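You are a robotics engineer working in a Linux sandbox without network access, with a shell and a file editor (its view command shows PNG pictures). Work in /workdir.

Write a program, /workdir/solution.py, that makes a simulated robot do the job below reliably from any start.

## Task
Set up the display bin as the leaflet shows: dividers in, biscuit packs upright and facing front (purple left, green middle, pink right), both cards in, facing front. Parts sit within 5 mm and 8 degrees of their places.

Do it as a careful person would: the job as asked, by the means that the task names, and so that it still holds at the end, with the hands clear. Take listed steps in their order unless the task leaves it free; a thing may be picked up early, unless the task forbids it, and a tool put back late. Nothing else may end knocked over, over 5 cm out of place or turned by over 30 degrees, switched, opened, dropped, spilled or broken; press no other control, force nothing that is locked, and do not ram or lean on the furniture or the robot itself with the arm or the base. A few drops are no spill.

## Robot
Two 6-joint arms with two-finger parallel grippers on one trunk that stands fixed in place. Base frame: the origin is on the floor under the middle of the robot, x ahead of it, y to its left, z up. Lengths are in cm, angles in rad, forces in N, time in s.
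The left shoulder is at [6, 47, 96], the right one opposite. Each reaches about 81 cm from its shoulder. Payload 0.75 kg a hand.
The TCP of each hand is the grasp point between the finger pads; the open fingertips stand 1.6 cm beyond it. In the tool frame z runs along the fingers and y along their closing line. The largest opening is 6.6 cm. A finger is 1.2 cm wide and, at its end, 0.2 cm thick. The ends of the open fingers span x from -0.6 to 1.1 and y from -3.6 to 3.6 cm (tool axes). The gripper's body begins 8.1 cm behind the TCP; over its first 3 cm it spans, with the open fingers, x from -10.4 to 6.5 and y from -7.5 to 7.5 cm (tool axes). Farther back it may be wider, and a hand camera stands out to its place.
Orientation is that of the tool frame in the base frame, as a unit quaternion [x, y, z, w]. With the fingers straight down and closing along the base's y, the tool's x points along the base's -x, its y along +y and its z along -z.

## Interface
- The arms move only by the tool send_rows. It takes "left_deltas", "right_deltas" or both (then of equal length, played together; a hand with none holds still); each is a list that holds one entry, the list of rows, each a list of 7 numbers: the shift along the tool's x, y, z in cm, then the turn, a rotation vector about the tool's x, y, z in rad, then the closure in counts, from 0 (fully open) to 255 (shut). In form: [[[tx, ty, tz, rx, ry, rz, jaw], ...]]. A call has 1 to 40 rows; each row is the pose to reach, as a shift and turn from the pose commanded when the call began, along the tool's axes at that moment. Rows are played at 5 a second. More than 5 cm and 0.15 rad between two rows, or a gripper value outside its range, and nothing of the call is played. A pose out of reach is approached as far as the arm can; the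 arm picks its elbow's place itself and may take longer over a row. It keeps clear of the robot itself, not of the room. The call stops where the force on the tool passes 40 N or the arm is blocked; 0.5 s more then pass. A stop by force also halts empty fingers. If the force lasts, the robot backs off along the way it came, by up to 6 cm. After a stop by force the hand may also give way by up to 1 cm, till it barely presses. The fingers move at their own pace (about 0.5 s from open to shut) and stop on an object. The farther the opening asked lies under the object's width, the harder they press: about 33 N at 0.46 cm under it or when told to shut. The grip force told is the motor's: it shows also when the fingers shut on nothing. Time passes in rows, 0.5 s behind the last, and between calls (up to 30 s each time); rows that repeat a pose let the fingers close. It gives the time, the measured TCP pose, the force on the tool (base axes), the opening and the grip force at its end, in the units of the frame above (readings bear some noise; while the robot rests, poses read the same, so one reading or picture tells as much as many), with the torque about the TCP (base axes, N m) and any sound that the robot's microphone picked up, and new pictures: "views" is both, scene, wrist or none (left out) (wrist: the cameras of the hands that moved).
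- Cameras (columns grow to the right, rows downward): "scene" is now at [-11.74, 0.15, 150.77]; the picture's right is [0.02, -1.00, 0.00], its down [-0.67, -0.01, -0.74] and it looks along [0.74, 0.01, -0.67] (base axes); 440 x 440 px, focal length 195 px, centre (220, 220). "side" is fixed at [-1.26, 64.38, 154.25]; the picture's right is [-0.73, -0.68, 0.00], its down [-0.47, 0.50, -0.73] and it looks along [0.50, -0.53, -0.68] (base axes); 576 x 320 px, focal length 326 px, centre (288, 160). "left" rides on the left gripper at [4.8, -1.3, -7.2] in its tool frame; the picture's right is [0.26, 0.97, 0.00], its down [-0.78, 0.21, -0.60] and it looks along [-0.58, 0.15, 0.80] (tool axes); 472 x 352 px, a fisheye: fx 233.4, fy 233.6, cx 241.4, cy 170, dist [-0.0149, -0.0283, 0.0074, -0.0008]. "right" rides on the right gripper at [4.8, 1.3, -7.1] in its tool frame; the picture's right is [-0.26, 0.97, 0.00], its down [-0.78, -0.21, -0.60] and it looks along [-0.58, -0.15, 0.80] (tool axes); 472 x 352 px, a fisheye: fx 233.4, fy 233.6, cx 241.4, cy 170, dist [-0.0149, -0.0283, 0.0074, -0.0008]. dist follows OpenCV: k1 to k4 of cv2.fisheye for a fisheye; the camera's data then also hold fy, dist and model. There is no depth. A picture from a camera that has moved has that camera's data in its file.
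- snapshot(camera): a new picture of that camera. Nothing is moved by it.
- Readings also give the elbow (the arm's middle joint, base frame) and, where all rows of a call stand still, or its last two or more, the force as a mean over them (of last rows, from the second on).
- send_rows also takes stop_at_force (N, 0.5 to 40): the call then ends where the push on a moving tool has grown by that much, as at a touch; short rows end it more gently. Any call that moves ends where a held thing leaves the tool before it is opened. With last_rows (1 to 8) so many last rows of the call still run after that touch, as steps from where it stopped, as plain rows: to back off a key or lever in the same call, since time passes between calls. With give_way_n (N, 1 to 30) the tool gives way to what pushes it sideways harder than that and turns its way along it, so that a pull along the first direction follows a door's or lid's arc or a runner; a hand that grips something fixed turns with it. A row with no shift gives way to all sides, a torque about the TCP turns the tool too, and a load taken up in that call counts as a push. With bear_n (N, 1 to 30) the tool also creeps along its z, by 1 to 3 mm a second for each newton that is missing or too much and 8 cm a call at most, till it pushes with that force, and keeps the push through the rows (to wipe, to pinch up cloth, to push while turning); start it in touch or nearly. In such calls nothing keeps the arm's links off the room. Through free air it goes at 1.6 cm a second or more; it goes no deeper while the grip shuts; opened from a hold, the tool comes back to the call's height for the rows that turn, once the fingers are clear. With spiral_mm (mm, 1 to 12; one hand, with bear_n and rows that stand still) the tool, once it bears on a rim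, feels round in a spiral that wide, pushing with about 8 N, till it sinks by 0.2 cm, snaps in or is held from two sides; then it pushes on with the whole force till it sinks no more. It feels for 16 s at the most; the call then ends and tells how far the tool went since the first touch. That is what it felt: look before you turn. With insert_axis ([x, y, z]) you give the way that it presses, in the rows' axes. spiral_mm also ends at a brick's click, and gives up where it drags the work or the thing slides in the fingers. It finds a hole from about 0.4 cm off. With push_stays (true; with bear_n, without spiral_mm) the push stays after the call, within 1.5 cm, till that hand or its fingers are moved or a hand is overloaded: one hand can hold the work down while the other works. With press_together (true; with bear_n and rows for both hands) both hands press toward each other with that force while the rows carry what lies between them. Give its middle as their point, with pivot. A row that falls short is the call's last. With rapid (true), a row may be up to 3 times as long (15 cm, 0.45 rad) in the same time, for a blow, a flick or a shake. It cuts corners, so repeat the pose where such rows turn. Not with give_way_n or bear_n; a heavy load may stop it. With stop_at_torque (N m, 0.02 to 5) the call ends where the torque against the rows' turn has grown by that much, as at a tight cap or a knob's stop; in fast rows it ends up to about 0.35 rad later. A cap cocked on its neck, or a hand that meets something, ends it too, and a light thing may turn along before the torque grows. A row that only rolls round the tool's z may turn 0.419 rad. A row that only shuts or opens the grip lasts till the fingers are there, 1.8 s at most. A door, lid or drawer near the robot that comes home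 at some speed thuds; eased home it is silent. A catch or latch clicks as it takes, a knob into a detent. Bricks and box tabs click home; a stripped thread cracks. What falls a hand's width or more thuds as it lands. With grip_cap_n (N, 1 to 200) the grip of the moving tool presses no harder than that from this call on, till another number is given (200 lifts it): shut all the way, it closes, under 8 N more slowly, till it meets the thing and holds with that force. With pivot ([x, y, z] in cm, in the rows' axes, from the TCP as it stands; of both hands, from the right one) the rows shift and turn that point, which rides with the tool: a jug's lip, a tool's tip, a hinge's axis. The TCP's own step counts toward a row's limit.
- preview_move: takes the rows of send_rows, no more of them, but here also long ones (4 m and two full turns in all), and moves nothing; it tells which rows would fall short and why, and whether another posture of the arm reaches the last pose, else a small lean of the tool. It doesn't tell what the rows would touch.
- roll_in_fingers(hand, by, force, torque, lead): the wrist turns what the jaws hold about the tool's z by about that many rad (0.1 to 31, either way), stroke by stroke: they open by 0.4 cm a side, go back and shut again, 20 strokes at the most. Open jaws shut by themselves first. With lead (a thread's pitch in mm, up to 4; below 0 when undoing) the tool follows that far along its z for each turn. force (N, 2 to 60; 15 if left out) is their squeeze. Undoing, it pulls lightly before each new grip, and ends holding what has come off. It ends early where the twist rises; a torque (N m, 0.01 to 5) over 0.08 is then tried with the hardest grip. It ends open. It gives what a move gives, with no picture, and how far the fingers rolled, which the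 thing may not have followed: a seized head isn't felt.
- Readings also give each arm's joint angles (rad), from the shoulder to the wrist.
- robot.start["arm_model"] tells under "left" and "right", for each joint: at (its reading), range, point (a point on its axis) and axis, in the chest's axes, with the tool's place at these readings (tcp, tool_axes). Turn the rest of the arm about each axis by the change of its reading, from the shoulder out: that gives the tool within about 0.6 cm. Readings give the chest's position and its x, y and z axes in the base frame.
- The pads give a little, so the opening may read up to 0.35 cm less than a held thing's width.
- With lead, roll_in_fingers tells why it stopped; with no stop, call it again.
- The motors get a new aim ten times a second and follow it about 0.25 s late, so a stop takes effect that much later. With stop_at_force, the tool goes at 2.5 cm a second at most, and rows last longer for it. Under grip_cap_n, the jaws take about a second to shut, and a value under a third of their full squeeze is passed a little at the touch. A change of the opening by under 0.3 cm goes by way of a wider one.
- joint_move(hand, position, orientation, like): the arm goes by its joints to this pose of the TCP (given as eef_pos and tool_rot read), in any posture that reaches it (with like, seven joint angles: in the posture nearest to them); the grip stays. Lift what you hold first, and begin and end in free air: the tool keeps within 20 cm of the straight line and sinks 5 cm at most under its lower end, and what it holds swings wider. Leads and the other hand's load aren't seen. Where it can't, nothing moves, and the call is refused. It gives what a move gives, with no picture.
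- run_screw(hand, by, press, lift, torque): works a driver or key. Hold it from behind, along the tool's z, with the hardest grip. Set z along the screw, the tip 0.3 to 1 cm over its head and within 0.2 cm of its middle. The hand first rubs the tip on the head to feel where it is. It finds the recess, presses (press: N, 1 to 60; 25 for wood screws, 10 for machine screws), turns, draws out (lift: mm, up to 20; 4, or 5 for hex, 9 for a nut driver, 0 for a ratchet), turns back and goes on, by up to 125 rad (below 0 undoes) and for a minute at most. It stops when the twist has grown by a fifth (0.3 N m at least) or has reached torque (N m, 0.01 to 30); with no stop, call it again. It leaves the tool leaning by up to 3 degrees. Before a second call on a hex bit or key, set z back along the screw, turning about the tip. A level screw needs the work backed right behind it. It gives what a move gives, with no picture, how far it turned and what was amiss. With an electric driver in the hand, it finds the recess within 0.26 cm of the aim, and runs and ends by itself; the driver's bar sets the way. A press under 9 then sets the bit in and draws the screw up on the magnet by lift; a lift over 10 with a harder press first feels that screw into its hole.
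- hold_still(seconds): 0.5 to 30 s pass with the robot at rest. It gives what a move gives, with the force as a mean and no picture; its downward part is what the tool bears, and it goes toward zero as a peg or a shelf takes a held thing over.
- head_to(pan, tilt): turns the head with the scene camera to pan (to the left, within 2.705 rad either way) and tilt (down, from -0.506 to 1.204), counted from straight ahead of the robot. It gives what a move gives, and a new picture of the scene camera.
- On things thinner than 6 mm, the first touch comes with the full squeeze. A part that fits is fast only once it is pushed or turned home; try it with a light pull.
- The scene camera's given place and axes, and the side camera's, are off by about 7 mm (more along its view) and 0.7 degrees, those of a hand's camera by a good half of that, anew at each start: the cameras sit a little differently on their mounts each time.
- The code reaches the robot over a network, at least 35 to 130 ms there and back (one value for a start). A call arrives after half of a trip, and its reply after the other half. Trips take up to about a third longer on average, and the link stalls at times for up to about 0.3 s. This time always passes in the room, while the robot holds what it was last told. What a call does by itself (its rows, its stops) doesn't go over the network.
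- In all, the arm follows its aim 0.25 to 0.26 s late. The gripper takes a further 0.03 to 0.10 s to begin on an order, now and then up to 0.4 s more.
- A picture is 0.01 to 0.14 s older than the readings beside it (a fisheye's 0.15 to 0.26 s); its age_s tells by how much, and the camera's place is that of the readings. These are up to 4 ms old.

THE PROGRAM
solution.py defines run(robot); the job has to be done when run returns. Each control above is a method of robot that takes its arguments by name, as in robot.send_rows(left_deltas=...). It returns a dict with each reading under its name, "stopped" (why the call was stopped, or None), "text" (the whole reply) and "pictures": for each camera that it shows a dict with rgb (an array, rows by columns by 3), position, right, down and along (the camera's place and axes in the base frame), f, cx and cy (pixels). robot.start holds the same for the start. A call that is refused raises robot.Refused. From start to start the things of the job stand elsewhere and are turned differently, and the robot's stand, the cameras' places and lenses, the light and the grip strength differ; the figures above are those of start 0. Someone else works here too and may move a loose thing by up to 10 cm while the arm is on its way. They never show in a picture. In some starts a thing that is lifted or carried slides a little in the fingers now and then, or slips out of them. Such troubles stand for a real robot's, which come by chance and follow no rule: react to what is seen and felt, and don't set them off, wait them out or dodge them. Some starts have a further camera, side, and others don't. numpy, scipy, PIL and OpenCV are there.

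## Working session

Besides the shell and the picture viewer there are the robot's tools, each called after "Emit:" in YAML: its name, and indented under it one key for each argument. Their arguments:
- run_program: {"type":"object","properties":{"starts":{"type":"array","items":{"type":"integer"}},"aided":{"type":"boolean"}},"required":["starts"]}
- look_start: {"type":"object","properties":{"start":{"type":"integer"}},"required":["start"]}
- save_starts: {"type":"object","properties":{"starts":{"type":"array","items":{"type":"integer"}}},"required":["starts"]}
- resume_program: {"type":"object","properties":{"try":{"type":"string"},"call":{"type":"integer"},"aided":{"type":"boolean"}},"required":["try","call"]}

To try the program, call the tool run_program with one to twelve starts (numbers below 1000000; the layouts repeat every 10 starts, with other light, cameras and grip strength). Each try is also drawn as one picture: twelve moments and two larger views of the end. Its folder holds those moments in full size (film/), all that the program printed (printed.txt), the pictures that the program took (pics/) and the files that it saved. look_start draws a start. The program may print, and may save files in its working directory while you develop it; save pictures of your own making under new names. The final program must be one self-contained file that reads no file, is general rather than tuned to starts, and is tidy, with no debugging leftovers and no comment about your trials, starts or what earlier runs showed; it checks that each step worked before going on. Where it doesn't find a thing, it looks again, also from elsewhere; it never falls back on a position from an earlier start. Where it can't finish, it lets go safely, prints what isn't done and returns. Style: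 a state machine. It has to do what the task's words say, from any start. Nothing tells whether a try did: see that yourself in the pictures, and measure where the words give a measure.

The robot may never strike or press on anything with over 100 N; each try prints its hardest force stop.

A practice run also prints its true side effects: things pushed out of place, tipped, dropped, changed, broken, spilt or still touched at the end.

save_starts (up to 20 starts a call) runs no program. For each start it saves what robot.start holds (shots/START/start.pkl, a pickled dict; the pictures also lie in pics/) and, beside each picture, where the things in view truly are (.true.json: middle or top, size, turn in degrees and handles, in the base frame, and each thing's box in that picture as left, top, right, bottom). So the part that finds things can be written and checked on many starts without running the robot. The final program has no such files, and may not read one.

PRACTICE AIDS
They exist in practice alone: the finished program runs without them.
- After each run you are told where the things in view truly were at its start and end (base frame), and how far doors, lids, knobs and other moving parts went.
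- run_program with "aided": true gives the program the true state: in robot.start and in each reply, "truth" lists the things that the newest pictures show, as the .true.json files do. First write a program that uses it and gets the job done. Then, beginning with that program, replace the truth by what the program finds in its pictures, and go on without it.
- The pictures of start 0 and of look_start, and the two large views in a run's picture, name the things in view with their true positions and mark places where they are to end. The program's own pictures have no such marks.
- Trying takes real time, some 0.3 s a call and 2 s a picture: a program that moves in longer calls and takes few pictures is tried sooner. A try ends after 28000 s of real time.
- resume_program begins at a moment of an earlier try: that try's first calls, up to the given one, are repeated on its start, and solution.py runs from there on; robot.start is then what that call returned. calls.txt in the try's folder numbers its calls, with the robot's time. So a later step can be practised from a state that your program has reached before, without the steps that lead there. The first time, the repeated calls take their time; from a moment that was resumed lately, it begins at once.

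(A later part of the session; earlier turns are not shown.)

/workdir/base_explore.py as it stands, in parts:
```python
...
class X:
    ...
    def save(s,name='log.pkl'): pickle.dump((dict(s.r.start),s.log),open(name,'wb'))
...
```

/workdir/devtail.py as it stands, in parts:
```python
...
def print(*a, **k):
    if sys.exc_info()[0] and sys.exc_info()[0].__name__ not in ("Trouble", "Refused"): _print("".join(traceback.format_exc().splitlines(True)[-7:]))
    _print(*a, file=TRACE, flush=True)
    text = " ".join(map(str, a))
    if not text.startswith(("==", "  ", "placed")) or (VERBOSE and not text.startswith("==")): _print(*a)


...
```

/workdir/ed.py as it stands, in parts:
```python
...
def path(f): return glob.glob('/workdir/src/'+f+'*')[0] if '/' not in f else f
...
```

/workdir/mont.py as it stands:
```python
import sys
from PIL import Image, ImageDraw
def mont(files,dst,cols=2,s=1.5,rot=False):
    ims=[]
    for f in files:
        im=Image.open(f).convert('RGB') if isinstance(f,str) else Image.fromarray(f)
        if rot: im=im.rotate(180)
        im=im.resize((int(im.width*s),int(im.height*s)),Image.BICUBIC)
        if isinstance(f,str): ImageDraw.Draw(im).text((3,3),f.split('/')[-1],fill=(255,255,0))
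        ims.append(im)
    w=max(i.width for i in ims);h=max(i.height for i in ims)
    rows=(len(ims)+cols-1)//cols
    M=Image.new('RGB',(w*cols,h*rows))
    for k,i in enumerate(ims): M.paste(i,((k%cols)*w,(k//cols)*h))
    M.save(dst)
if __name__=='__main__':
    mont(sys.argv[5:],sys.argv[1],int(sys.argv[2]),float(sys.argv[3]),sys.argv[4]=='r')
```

```bash
cd /workdir && cmp solution.py /tmp/final_086.py && cmp solution.py runs/086_start2010/solution.py && echo same && cat > t90.py <<'EOF'
import numpy as np
D={2010:(-90.2,"48.1,1.7 48.1,-6.8 38.3,-2.5 58.3,-2.7 54.4,6.0 44.8,5.8 48.0,5.9 51.2,6.0 41.6,5.9 44.8,-2.6 51.2,-2.9 48.0,-2.5 54.4,-2.9 41.6,-2.8 51.1,-11.4 41.5,-11.1"),
2011:(-90.1,"48.5,1.6 48.6,-7.0 38.7,-2.7 58.6,-2.9 54.9,6.1 45.3,5.7 42.1,5.8 51.7,5.9 48.5,5.7 48.4,-2.4 42.1,-2.8 45.2,-2.6 51.6,-2.9 54.8,-3.0 54.8,-11.4 42.0,-11.4"),
2012:(-90.8,"48.3,1.6 48.3,-7.0 38.5,-2.6 58.4,-2.9 54.6,6.0 45.0,5.8 41.8,5.9 51.4,5.8 48.2,5.8 44.9,-2.5 48.1,-2.9 41.7,-2.5 51.3,-3.0 54.5,-3.0 51.3,-11.4 44.9,-11.4"),
2013:(-89.4,"47.9,2.4 48.0,-6.3 38.1,-2.0 58.1,-1.9 54.1,6.6 47.7,6.4 41.3,6.3 50.9,6.7 44.5,6.5 47.8,-1.9 54.2,-2.2 44.6,-2.1 51.0,-2.3 41.4,-2.4 54.3,-10.8 44.7,-10.7"),
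2014:(-90.3,"48.6,1.7 48.5,-6.9 38.7,-2.6 58.7,-2.8 51.7,6.1 45.3,6.0 42.1,6.2 55.0,5.9 48.5,5.8 48.5,-2.8 51.6,-2.7 45.2,-2.7 54.8,-2.6 42.1,-2.5 48.4,-11.3 42.0,-10.9"),
2015:(-87.1,"47.3,-1.2 47.8,-9.7 37.6,-5.9 57.6,-5.0 50.1,3.4 40.6,2.7 47.0,3.0 53.3,3.4 43.7,3.0 41.0,-5.8 50.6,-5.6 44.2,-5.4 47.4,-5.5 53.7,-5.4 54.1,-13.7 44.6,-14.0"),
2016:(-90,"48.4,1.5 48.5,-7.0 38.6,-2.8 58.6,-2.7 51.5,5.9 48.3,5.8 41.9,5.7 54.7,6.0 45.1,5.7 45.1,-2.5 51.5,-2.5 48.3,-2.7 54.7,-3.1 41.9,-3.0 51.5,-11.4 45.2,-11.5"),
2017:(-90.1,"48.5,1.6 48.5,-7.0 38.7,-2.7 58.7,-2.8 54.8,6.1 45.2,5.7 42.0,6.1 51.6,6.0 48.4,5.9 45.2,-2.5 51.6,-2.9 48.3,-2.5 54.7,-2.9 41.9,-2.6 48.5,-10.9 45.1,-11.1"),
2018:(-90,"48.4,1.6 48.5,-6.9 38.6,-2.7 58.4,-2.7 54.7,5.9 41.9,5.7 48.3,5.9 51.5,6.1 45.1,5.7 48.3,-2.6 51.4,-2.9 45.1,-2.5 54.6,-3.0 41.8,-2.8 51.4,-11.5 45.0,-11.4"),
2019:(-87.2,"47.4,-0.5 47.8,-9.1 37.8,-5.3 57.8,-4.4 50.3,3.9 43.9,3.6 40.7,3.5 53.5,3.8 47.1,4.0 44.3,-5.0 53.9,-4.7 47.5,-5.0 50.7,-5.0 41.1,-5.0 51.0,-13.3 41.4,-13.8")}
for s,(a,t) in D.items():
    P=np.array([p.split(',') for p in t.split()],float); a=np.radians(a+90); Q=(P-P[:2].mean(0))@np.array([[np.cos(a),-np.sin(a)],[np.sin(a),np.cos(a)]])
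    k=Q[4:]; e=k-np.round(k/[3.2,8.53])*[3.2,8.53]
    print(s,'packs worst %.1f mm'%(10*np.linalg.norm(e,axis=1).max()),'ticket %.1f header %.1f'%(10*np.linalg.norm(Q[2]-[-9.83,0]),10*np.linalg.norm(Q[3]-[10.1,0])))
EOF
python t90.py; for s in 2011 2012 2014; do grep -v "s send_rows$\|s hold_still$\|s snapshot$\|s joint_move$" runs/086_start$s/calls.txt | cut -c1-170; done; python - <<'EOF'
import glob,numpy as np,cv2
from PIL import Image
from mont import mont
ims=[]
for d in sorted(glob.glob('runs/086_*')):
    a=np.asarray(Image.open(d+'/film.png').convert('RGB'))
print(sorted(glob.glob(d+'/film/*'))[-5:])
EOF
```

```text
same
2010 packs worst 3.5 mm ticket 0.3 header 1.5
2011 packs worst 3.4 mm ticket 0.3 header 1.9
2012 packs worst 3.4 mm ticket 0.5 header 0.6
2013 packs worst 4.1 mm ticket 0.6 header 0.8
2014 packs worst 2.5 mm ticket 0.6 header 1.6
2015 packs worst 3.7 mm ticket 1.4 header 0.7
2016 packs worst 3.8 mm ticket 0.5 header 0.7
2017 packs worst 3.3 mm ticket 0.3 header 1.3
2018 packs worst 4.3 mm ticket 0.5 header 1.6
2019 packs worst 3.7 mm ticket 0.3 header 1.5
['runs/086_start2019/film/07_797s.png', 'runs/086_start2019/film/08_985s.png', 'runs/086_start2019/film/09_1278s.png', 'runs/086_start2019/film/10_1577s.png', 'runs/086_start2019/film/11_1939s.png']
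```

```bash
cd /workdir; cmp solution.py /tmp/final_086.py && echo same; ls runs | grep '^086' ; ls runs/086_start2010 runs/086_start2010/film | head -40
```

```text
same
086_start2010
086_start2011
086_start2012
086_start2013
086_start2014
086_start2015
086_start2016
086_start2017
086_start2018
086_start2019
runs/086_start2010:
calls.txt
film
film.png
pics
printed.txt
solution.py

runs/086_start2010/film:
00_0s.png
01_45s.png
02_98s.png
03_168s.png
04_267s.png
05_418s.png
06_573s.png
07_755s.png
08_937s.png
09_1159s.png
10_1431s.png
11_1757s.png
```

```bash
cd /workdir; python -c "
from PIL import Image
im=Image.open('runs/086_start2010/film.png'); print(im.size)
"; ls runs/086_start2010/pics | tail -8; tail -8 runs/086_start2010/calls.txt | cut -c1-200; cat runs/086_start2010/printed.txt | tail -5
```

```text
(1280, 1000)
982_left.json
982_left.png
984_right.json
984_right.png
989_left.json
989_left.png
993_right.json
993_right.png
969 1738.2 s send_rows
970 1743.0 s send_rows
971 1745.2 s send_rows
972 1746.3 s hold_still
973 1746.3 s snapshot
974 1752.3 s send_rows
975 1754.0 s send_rows
976 1757.4 s send_rows
The display bin is set up.
```

View /workdir/runs/086_start2010/film.png

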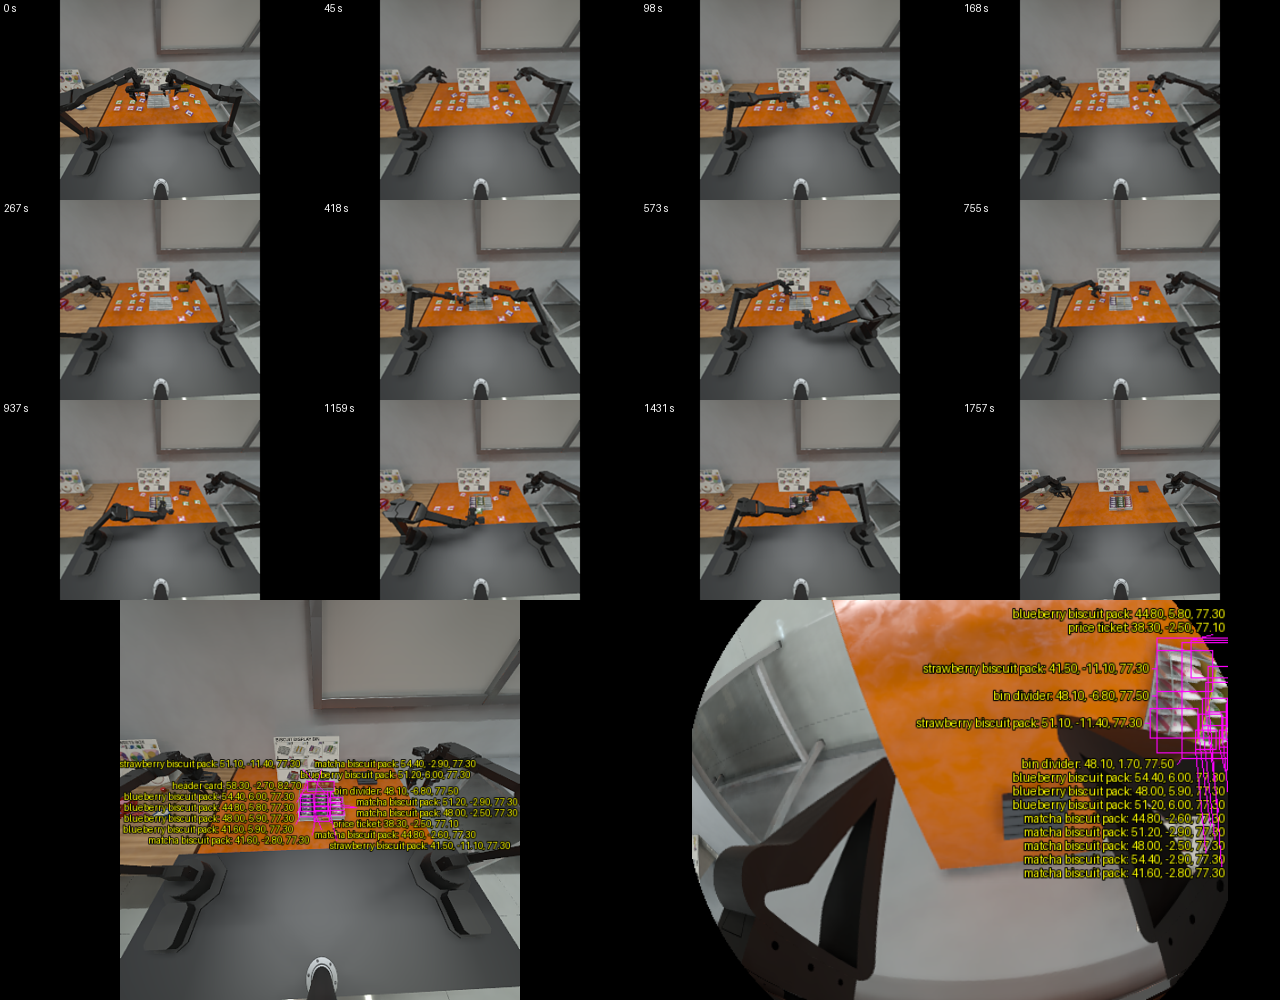

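```bash
cd /workdir; mkdir -p v; cat > t99.py <<'EOF'
import glob, os, json
from PIL import Image, ImageDraw
for part,(a,b) in enumerate([(2010,2015),(2015,2020)]):
    W,H=472,352
    sheet=Image.new('RGB',(W*4,H*5))
    for r,s in enumerate(range(a,b)):
        fs=glob.glob(f'runs/086_start{s}/pics/*.png')
        fs=[f for f in fs if 'left' in f or 'right' in f]
        fs.sort(key=lambda f:int(os.path.basename(f).split('_')[0]))
        for c,f in enumerate(fs[-4:]):
            im=Image.open(f).convert('RGB')
            ImageDraw.Draw(im).text((4,4),f'{s} {os.path.basename(f)}',fill=(255,255,0))
            sheet.paste(im,(c*W,r*H))
    sheet.save(f'v/end_{part}.png')
EOF
python t99.py
```

```text
(no output)
```

View /workdir/v/end_0.png

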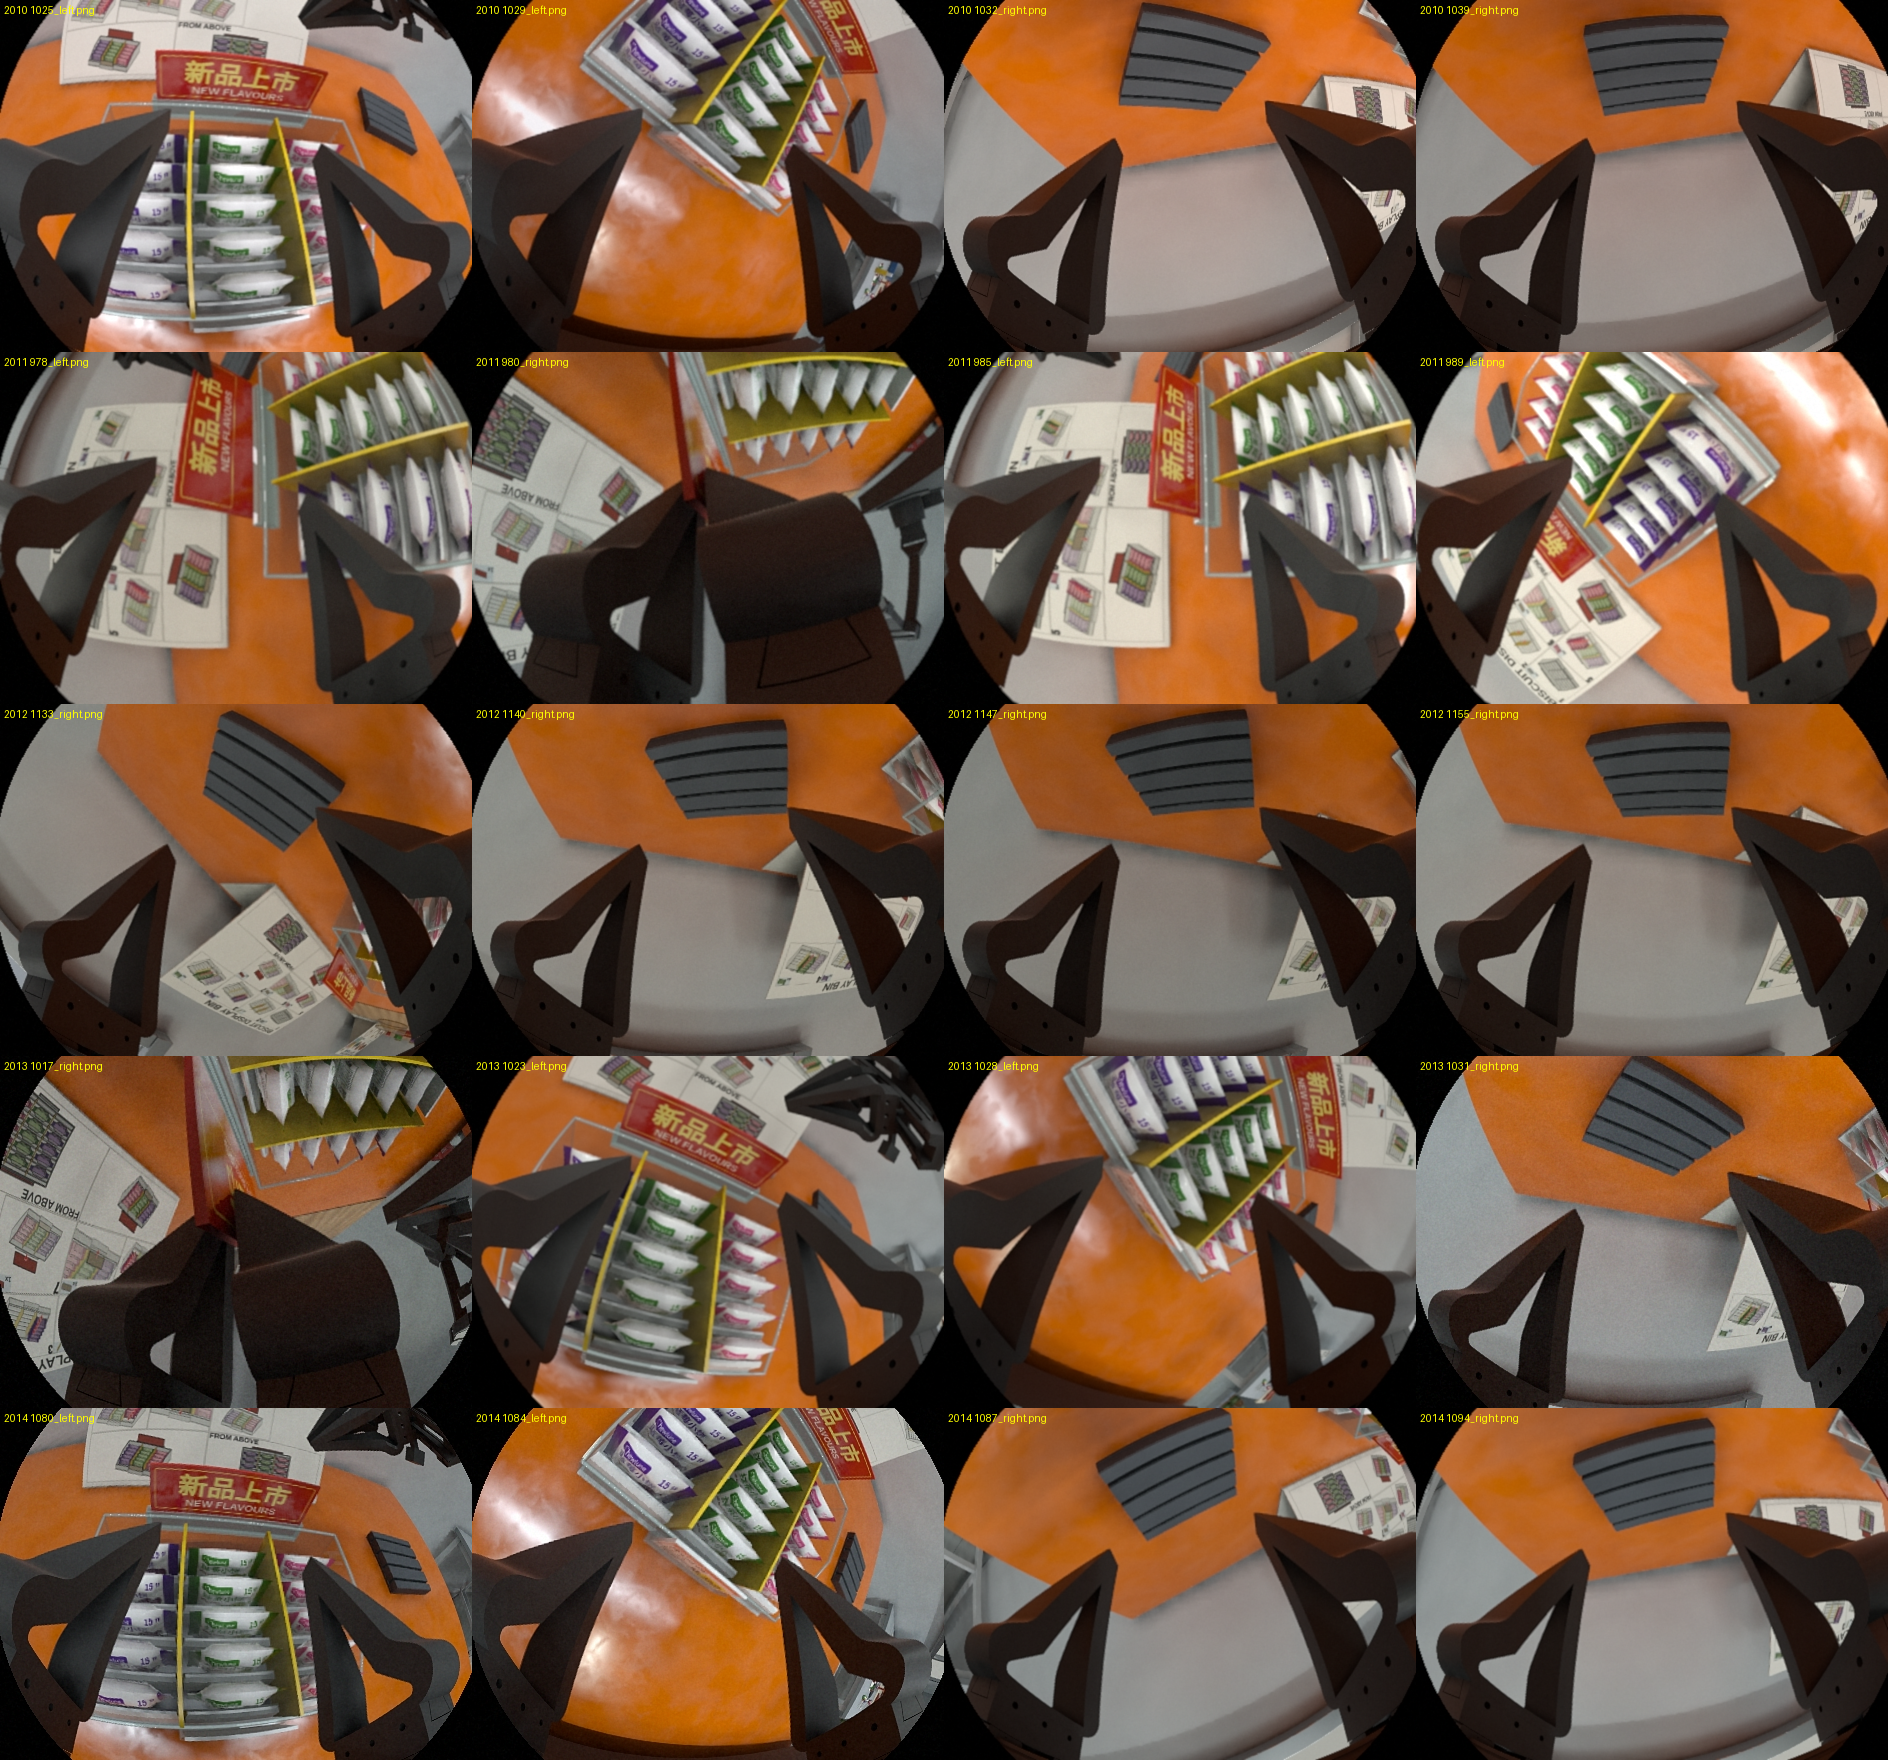

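```bash
cd /workdir; cat runs/086_start2010/pics/1025_left.json | head -30; cat > t99.py <<'EOF'
import glob, os, json
from PIL import Image, ImageDraw
for part,(a,b) in enumerate([(2010,2014),(2014,2017),(2017,2020)]):
    W,H=472,352
    sheet=Image.new('RGB',(W*4,H*(b-a)))
    for r,s in enumerate(range(a,b)):
        fs=glob.glob(f'runs/086_start{s}/pics/*_left.png')
        fs.sort(key=lambda f:int(os.path.basename(f).split('_')[0]))
        for c,f in enumerate(fs[-4:]):
            im=Image.open(f).convert('RGB')
            ImageDraw.Draw(im).text((4,4),f'{s} {os.path.basename(f)}',fill=(255,255,0))
            sheet.paste(im,(c*W,r*H))
    sheet.save(f'v/end_{part}.png')
EOF
python t99.py
```

```text
{"position": [39.39, 0.06, 96.94], "right": [-0.146, -0.9711, 0.1892], "down": [-0.8075, 0.0065, -0.5898], "along": [0.5715, -0.239, -0.7851], "f": 233.4, "cx": 241.4, "cy": 170.0, "fy": 233.6, "dist": [-0.0149, -0.0283, 0.0074, -0.0008], "model": "fisheye", "age_s": 0.197}
```

View /workdir/v/end_0.png

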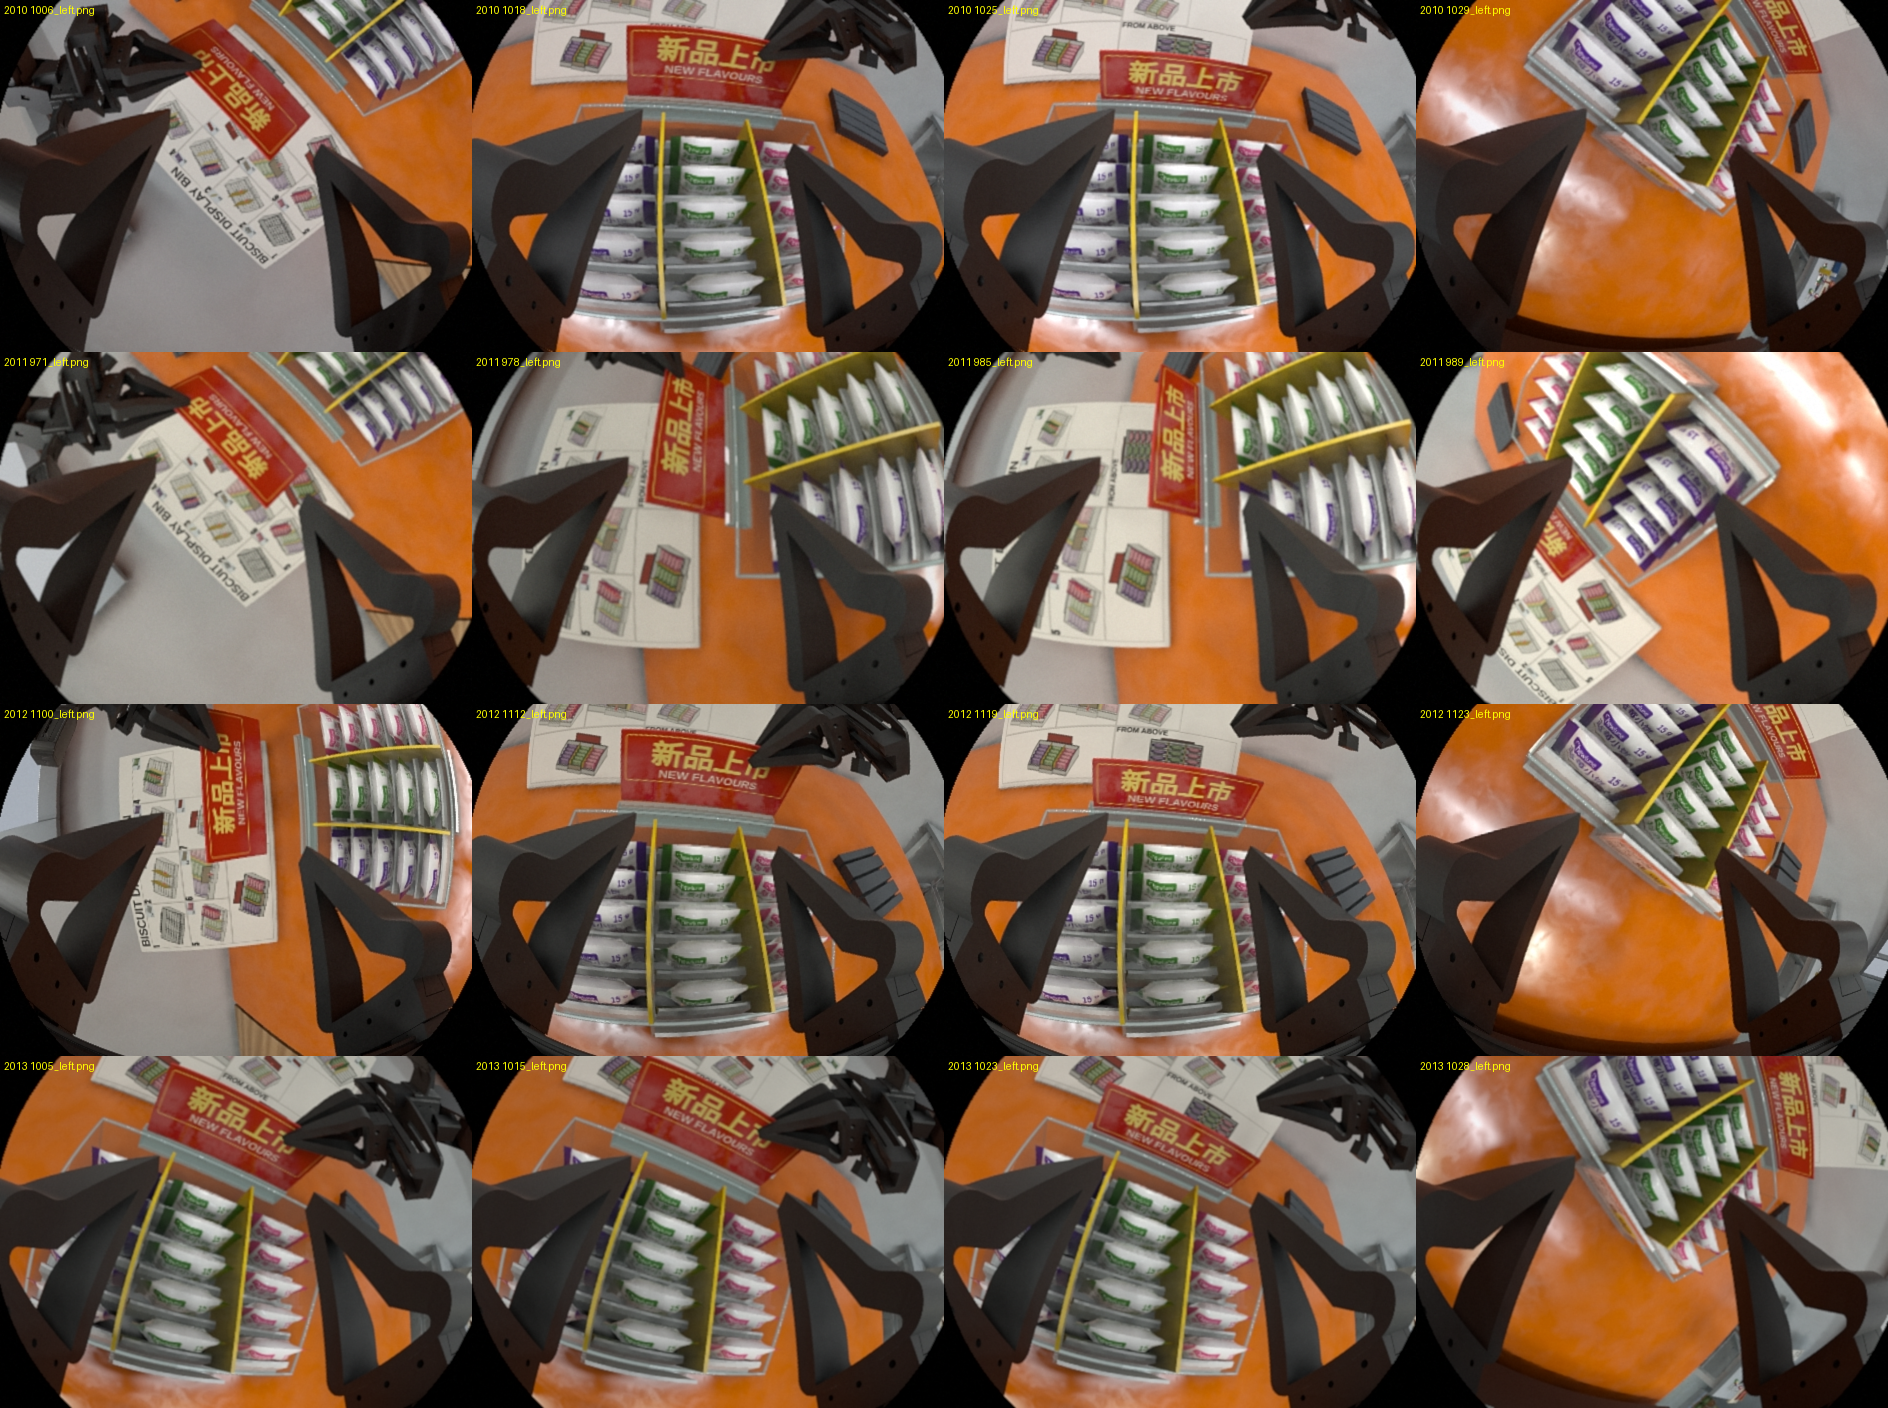

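View /workdir/v/end_1.png

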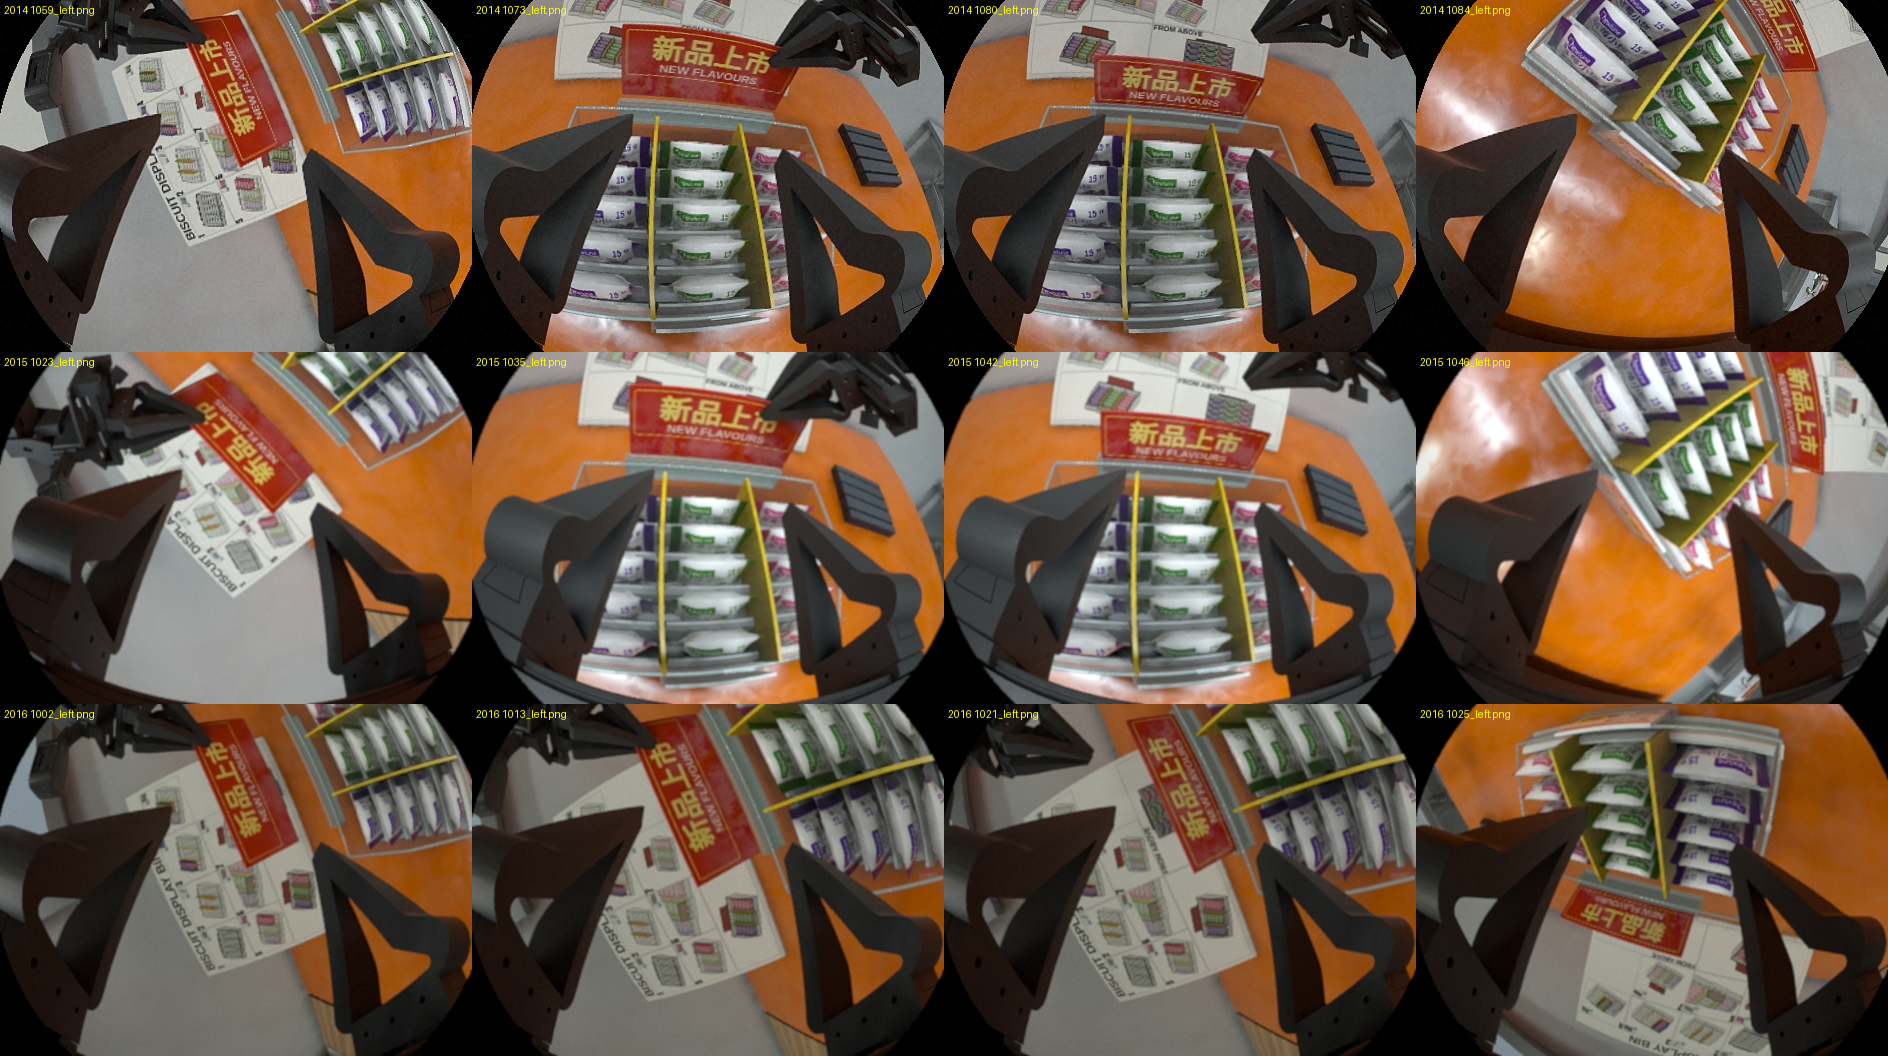

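View /workdir/v/end_2.png

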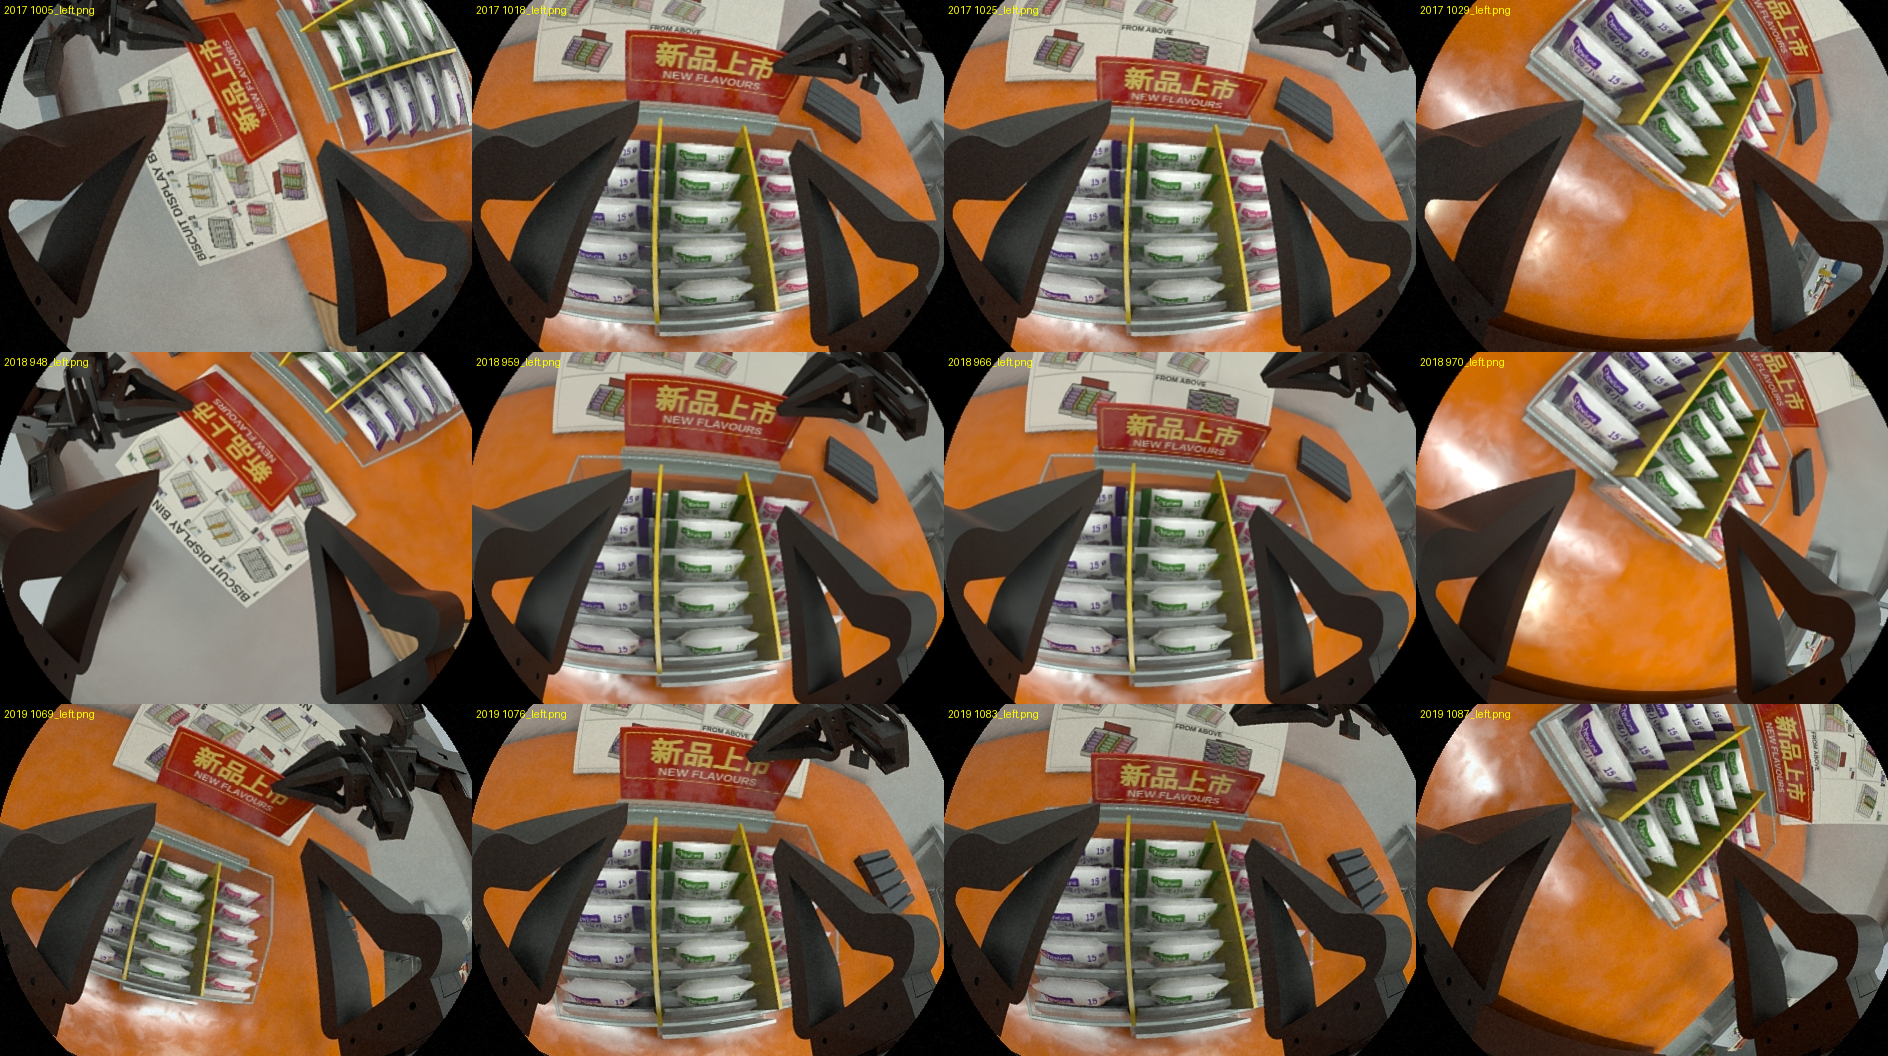

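```bash
cd /workdir; for s in 2011 2012 2013 2014 2019; do echo == $s; cat runs/086_start$s/printed.txt | cut -c1-220; done; grep -n "was stopped" -B14 -A4 solution.py | head -90; grep -v -E "send_rows$|snapshot$|hold_still$|joint_move$|preview_move$|head_to$" runs/086_start2011/calls.txt | head
```

```text
== 2011
green pack 4, take_pack: the left hand was stopped
The display bin is set up.
== 2012
left divider, shift_pack: a pack is not where it was
purple pack 2, take_pack: the left hand was stopped
green pack 2, take_pack: the right hand was stopped
The display bin is set up.
== 2013
green pack 5, take_pack: the left fingers shut to 0.00 cm, not to 5.80
green pack 5, take_pack: a pack is not where it was
The display bin is set up.
== 2014
purple pack 4, take_pack: a pack is not where it was
purple pack 3, hand_over: the left hand has lost its hold, the fingers stand at 0.00 cm
green pack 2, hand_over: the right hand was stopped on its way
The display bin is set up.
== 2019
purple pack 3, take_pack: a pack is not where it was
The display bin is set up.
358-        count = int(np.max(np.abs(q - start) * [16, 16, 12, 9, 9, 8])) + 2
359-        parts = np.arange(1, count + 1) / count
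360-        return [start + (q - start) * part for part in 0.5 * parts + 0.25 * (1 - np.cos(np.pi * parts))]
361-
362-    def lines(self, poses, step, pause=0):
363-        """Moves along straight lines through the poses, by so many cm a row."""
364-        path = []
365-        for start, end in zip([self.true_pose(self.goal), *poses], poses):
366-            cm, degrees = apart(start, end)
367-            count = int(max(cm / step, degrees / (5 * step))) + 1
368-            path += [self.joints_for(blend(start, end, (i + 1) / count), 0.05) for i in range(count)]
369-        if any(q is None for q in path):
370-            raise Trouble(f"the {self.side} hand cannot reach along its way")
371-        if not self.follow(path, pause):
372:            raise Trouble(f"the {self.side} hand was stopped")
373-
374-    def line(self, pose, step=1.5):
375-        self.lines([pose], step)
376-
--
1363-
1364-    def travel(self, arm, q):
1365-        if q is None:
1366-            raise Trouble(f"the {arm.side} hand cannot reach its goal")
1367-        if arm.lost:
1368-            arm.sync()
1369-        other = arm.partner
1370-        path = self.route(arm, q) if other.body().clearance(arm.skin(q)) > 1.0 else None
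1371-        if path is None and not other.held:
1372-            self.park(other)
1373-            path = self.route(arm, q)
1374-        if path is None:
1375-            raise Trouble(f"the {arm.side} hand has no free way")
1376-        if not arm.follow(path):
1377:            raise Trouble(f"the {arm.side} hand was stopped on its way")
1378-        arm.lost = apart(arm.pose, arm.true_pose(q))[0] > 0.6
1379-
1380-    def go(self, arm, pose):
1381-        self.travel(arm, arm.joints_for(pose, 0.04))
```

```bash
cd /workdir; grep -n "def follow" -A45 solution.py | head -80; head -5 runs/086_start2011/calls.txt; awk '{print $4}' runs/086_start2011/calls.txt | sort | uniq -c; awk 'NF>4' runs/086_start201*/calls.txt | head
```

```text
347:    def follow(self, path, pause=0, **options):
348-        """Waits for so many rows, and moves through a list of joint angles, making up for sag and friction."""
349-        aims = [self.aim] * pause
350-        for q in path:
351-            self.way = np.clip(self.way + (q - self.goal) / 0.002, -1, 1)
352-            self.goal = q
353-            aims.append(self.command(q, self.way))
354-        return self.send(aims, **options)
355-
356-    def joint_path(self, q, start=None):
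357-        start = self.goal if start is None else start
358-        count = int(np.max(np.abs(q - start) * [16, 16, 12, 9, 9, 8])) + 2
359-        parts = np.arange(1, count + 1) / count
360-        return [start + (q - start) * part for part in 0.5 * parts + 0.25 * (1 - np.cos(np.pi * parts))]
361-
362-    def lines(self, poses, step, pause=0):
363-        """Moves along straight lines through the poses, by so many cm a row."""
364-        path = []
365-        for start, end in zip([self.true_pose(self.goal), *poses], poses):
366-            cm, degrees = apart(start, end)
367-            count = int(max(cm / step, degrees / (5 * step))) + 1
368-            path += [self.joints_for(blend(start, end, (i + 1) / count), 0.05) for i in range(count)]
369-        if any(q is None for q in path):
370-            raise Trouble(f"the {self.side} hand cannot reach along its way")
371-        if not self.follow(path, pause):
372-            raise Trouble(f"the {self.side} hand was stopped")
373-
374-    def line(self, pose, step=1.5):
375-        self.lines([pose], step)
376-
377-    def haul(self, pose):
378-        """Goes level to the pose against a steady drag, asking for as much more as the hand has lagged."""
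379-        start, way = self.pose, unit((pose - self.pose)[:3, 3] * [1, 1, 0])
380-        offset = (self.true_pose(self.goal) - start)[:3, 3]
381-        for part in [*np.linspace(0, 1, int(apart(start, pose)[0] / 1.2) + 2)[1:], 1, 1, 1]:
382-            lag = np.clip((self.true_pose(self.goal) - self.pose)[:3, 3] @ way, 0, 2.5)
383-            self.line(shift(*offset + (lag - offset @ way) * way) @ blend(start, pose, part), 0.5)
384-            if (pose - self.pose)[:3, 3] @ way < 0.2:
385-                return
386-
387-    def miss(self, pose, points):
388-        """How far points that ride with the tool are from where they would be with the tool at the pose."""
389-        return np.linalg.norm(carry(self.pose, points) - carry(pose, points), axis=1).max()
390-
391-    def settle(self, pose, tolerance, points=((0, 0, 1.0),), tries=5):
392-        """Corrects the hand's place by its readings."""
--
1610:    def follow_bin(self):
1611-        for place, thing in self.placed.items():
1612-            thing.pose = self.bin.pose @ place.seat
1613-
1614-    def sight_rack(self, views, cm):
1615-        """Fits the rack, and then each plate that is still in it, to pictures. Returns whether it showed."""
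1616-        left = list(self.stock if self.rack else range(len(STOCK)))
1617-        shape = group_shape([("rack", np.eye(4))] + [(STOCK[index], groove(index)) for index in left])
1618-        guesses = [self.rack.pose] if self.rack else [guess for view in views for guess in spot_rack(view, self.table)]
1619-        sigma = spread([2, 2, 0.2], [0.7, 0.7, 10])
1620-        fit = best_fit(Fit(shape, views, start, sigma, (10, 7, 5, 4, 4))
1621-                       for guess in guesses[:2] for start in seek(shape, views, guess, slides(cm, 1.0, 24), 0.8))
1622-        if fit is None or fit.score < 0.37 or fit.hits < 30:
1623-            return False
1624-        self.rack = self.rack or Thing("rack", fit.pose)
1625-        self.stock = {index: Thing(STOCK[index], fit.pose) for index in left}
1626-        self.move_rack(fit.pose)
1627-        fit = self.refit(self.rack, views, spread([0.5, 0.5, 0.1], [0.3, 0.3, 3]), (7, 5, 3))
1628-        if fit.score > 0.6 and fit.hits > 30:
1629-            self.move_rack(fit.pose)
1630-        for index in self.stock:
1631-            self.sight_plate(index, views)
1632-        return True
1633-
1634-    def sight_plate(self, index, views):
1635-        """Finds how a plate leans in its groove."""
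1636-        plate, sigma = self.stock[index], spread([0.7, 0.07, 0.12], [2, 1, 0.7])
1637-        starts = [self.rack.pose @ groove(index, along, lean) for along, lean in grid([-0.6, 0.6], [-6, 0, 6])]
1638-        fit = self.refit(plate, views, sigma, (8, 5, 4, 3), starts)
1639-        if fit.score > 0.45:
1640-            plate.pose = fit.pose
1641-
1642-    def fit_stray(self, kind, views, guess):
1 0.8 s joint_move
2 3.5 s send_rows
3 4.3 s joint_move
4 8.2 s send_rows
5 13.2 s send_rows
    168 hold_still
      5 joint_move
    588 send_rows
    166 snapshot
```

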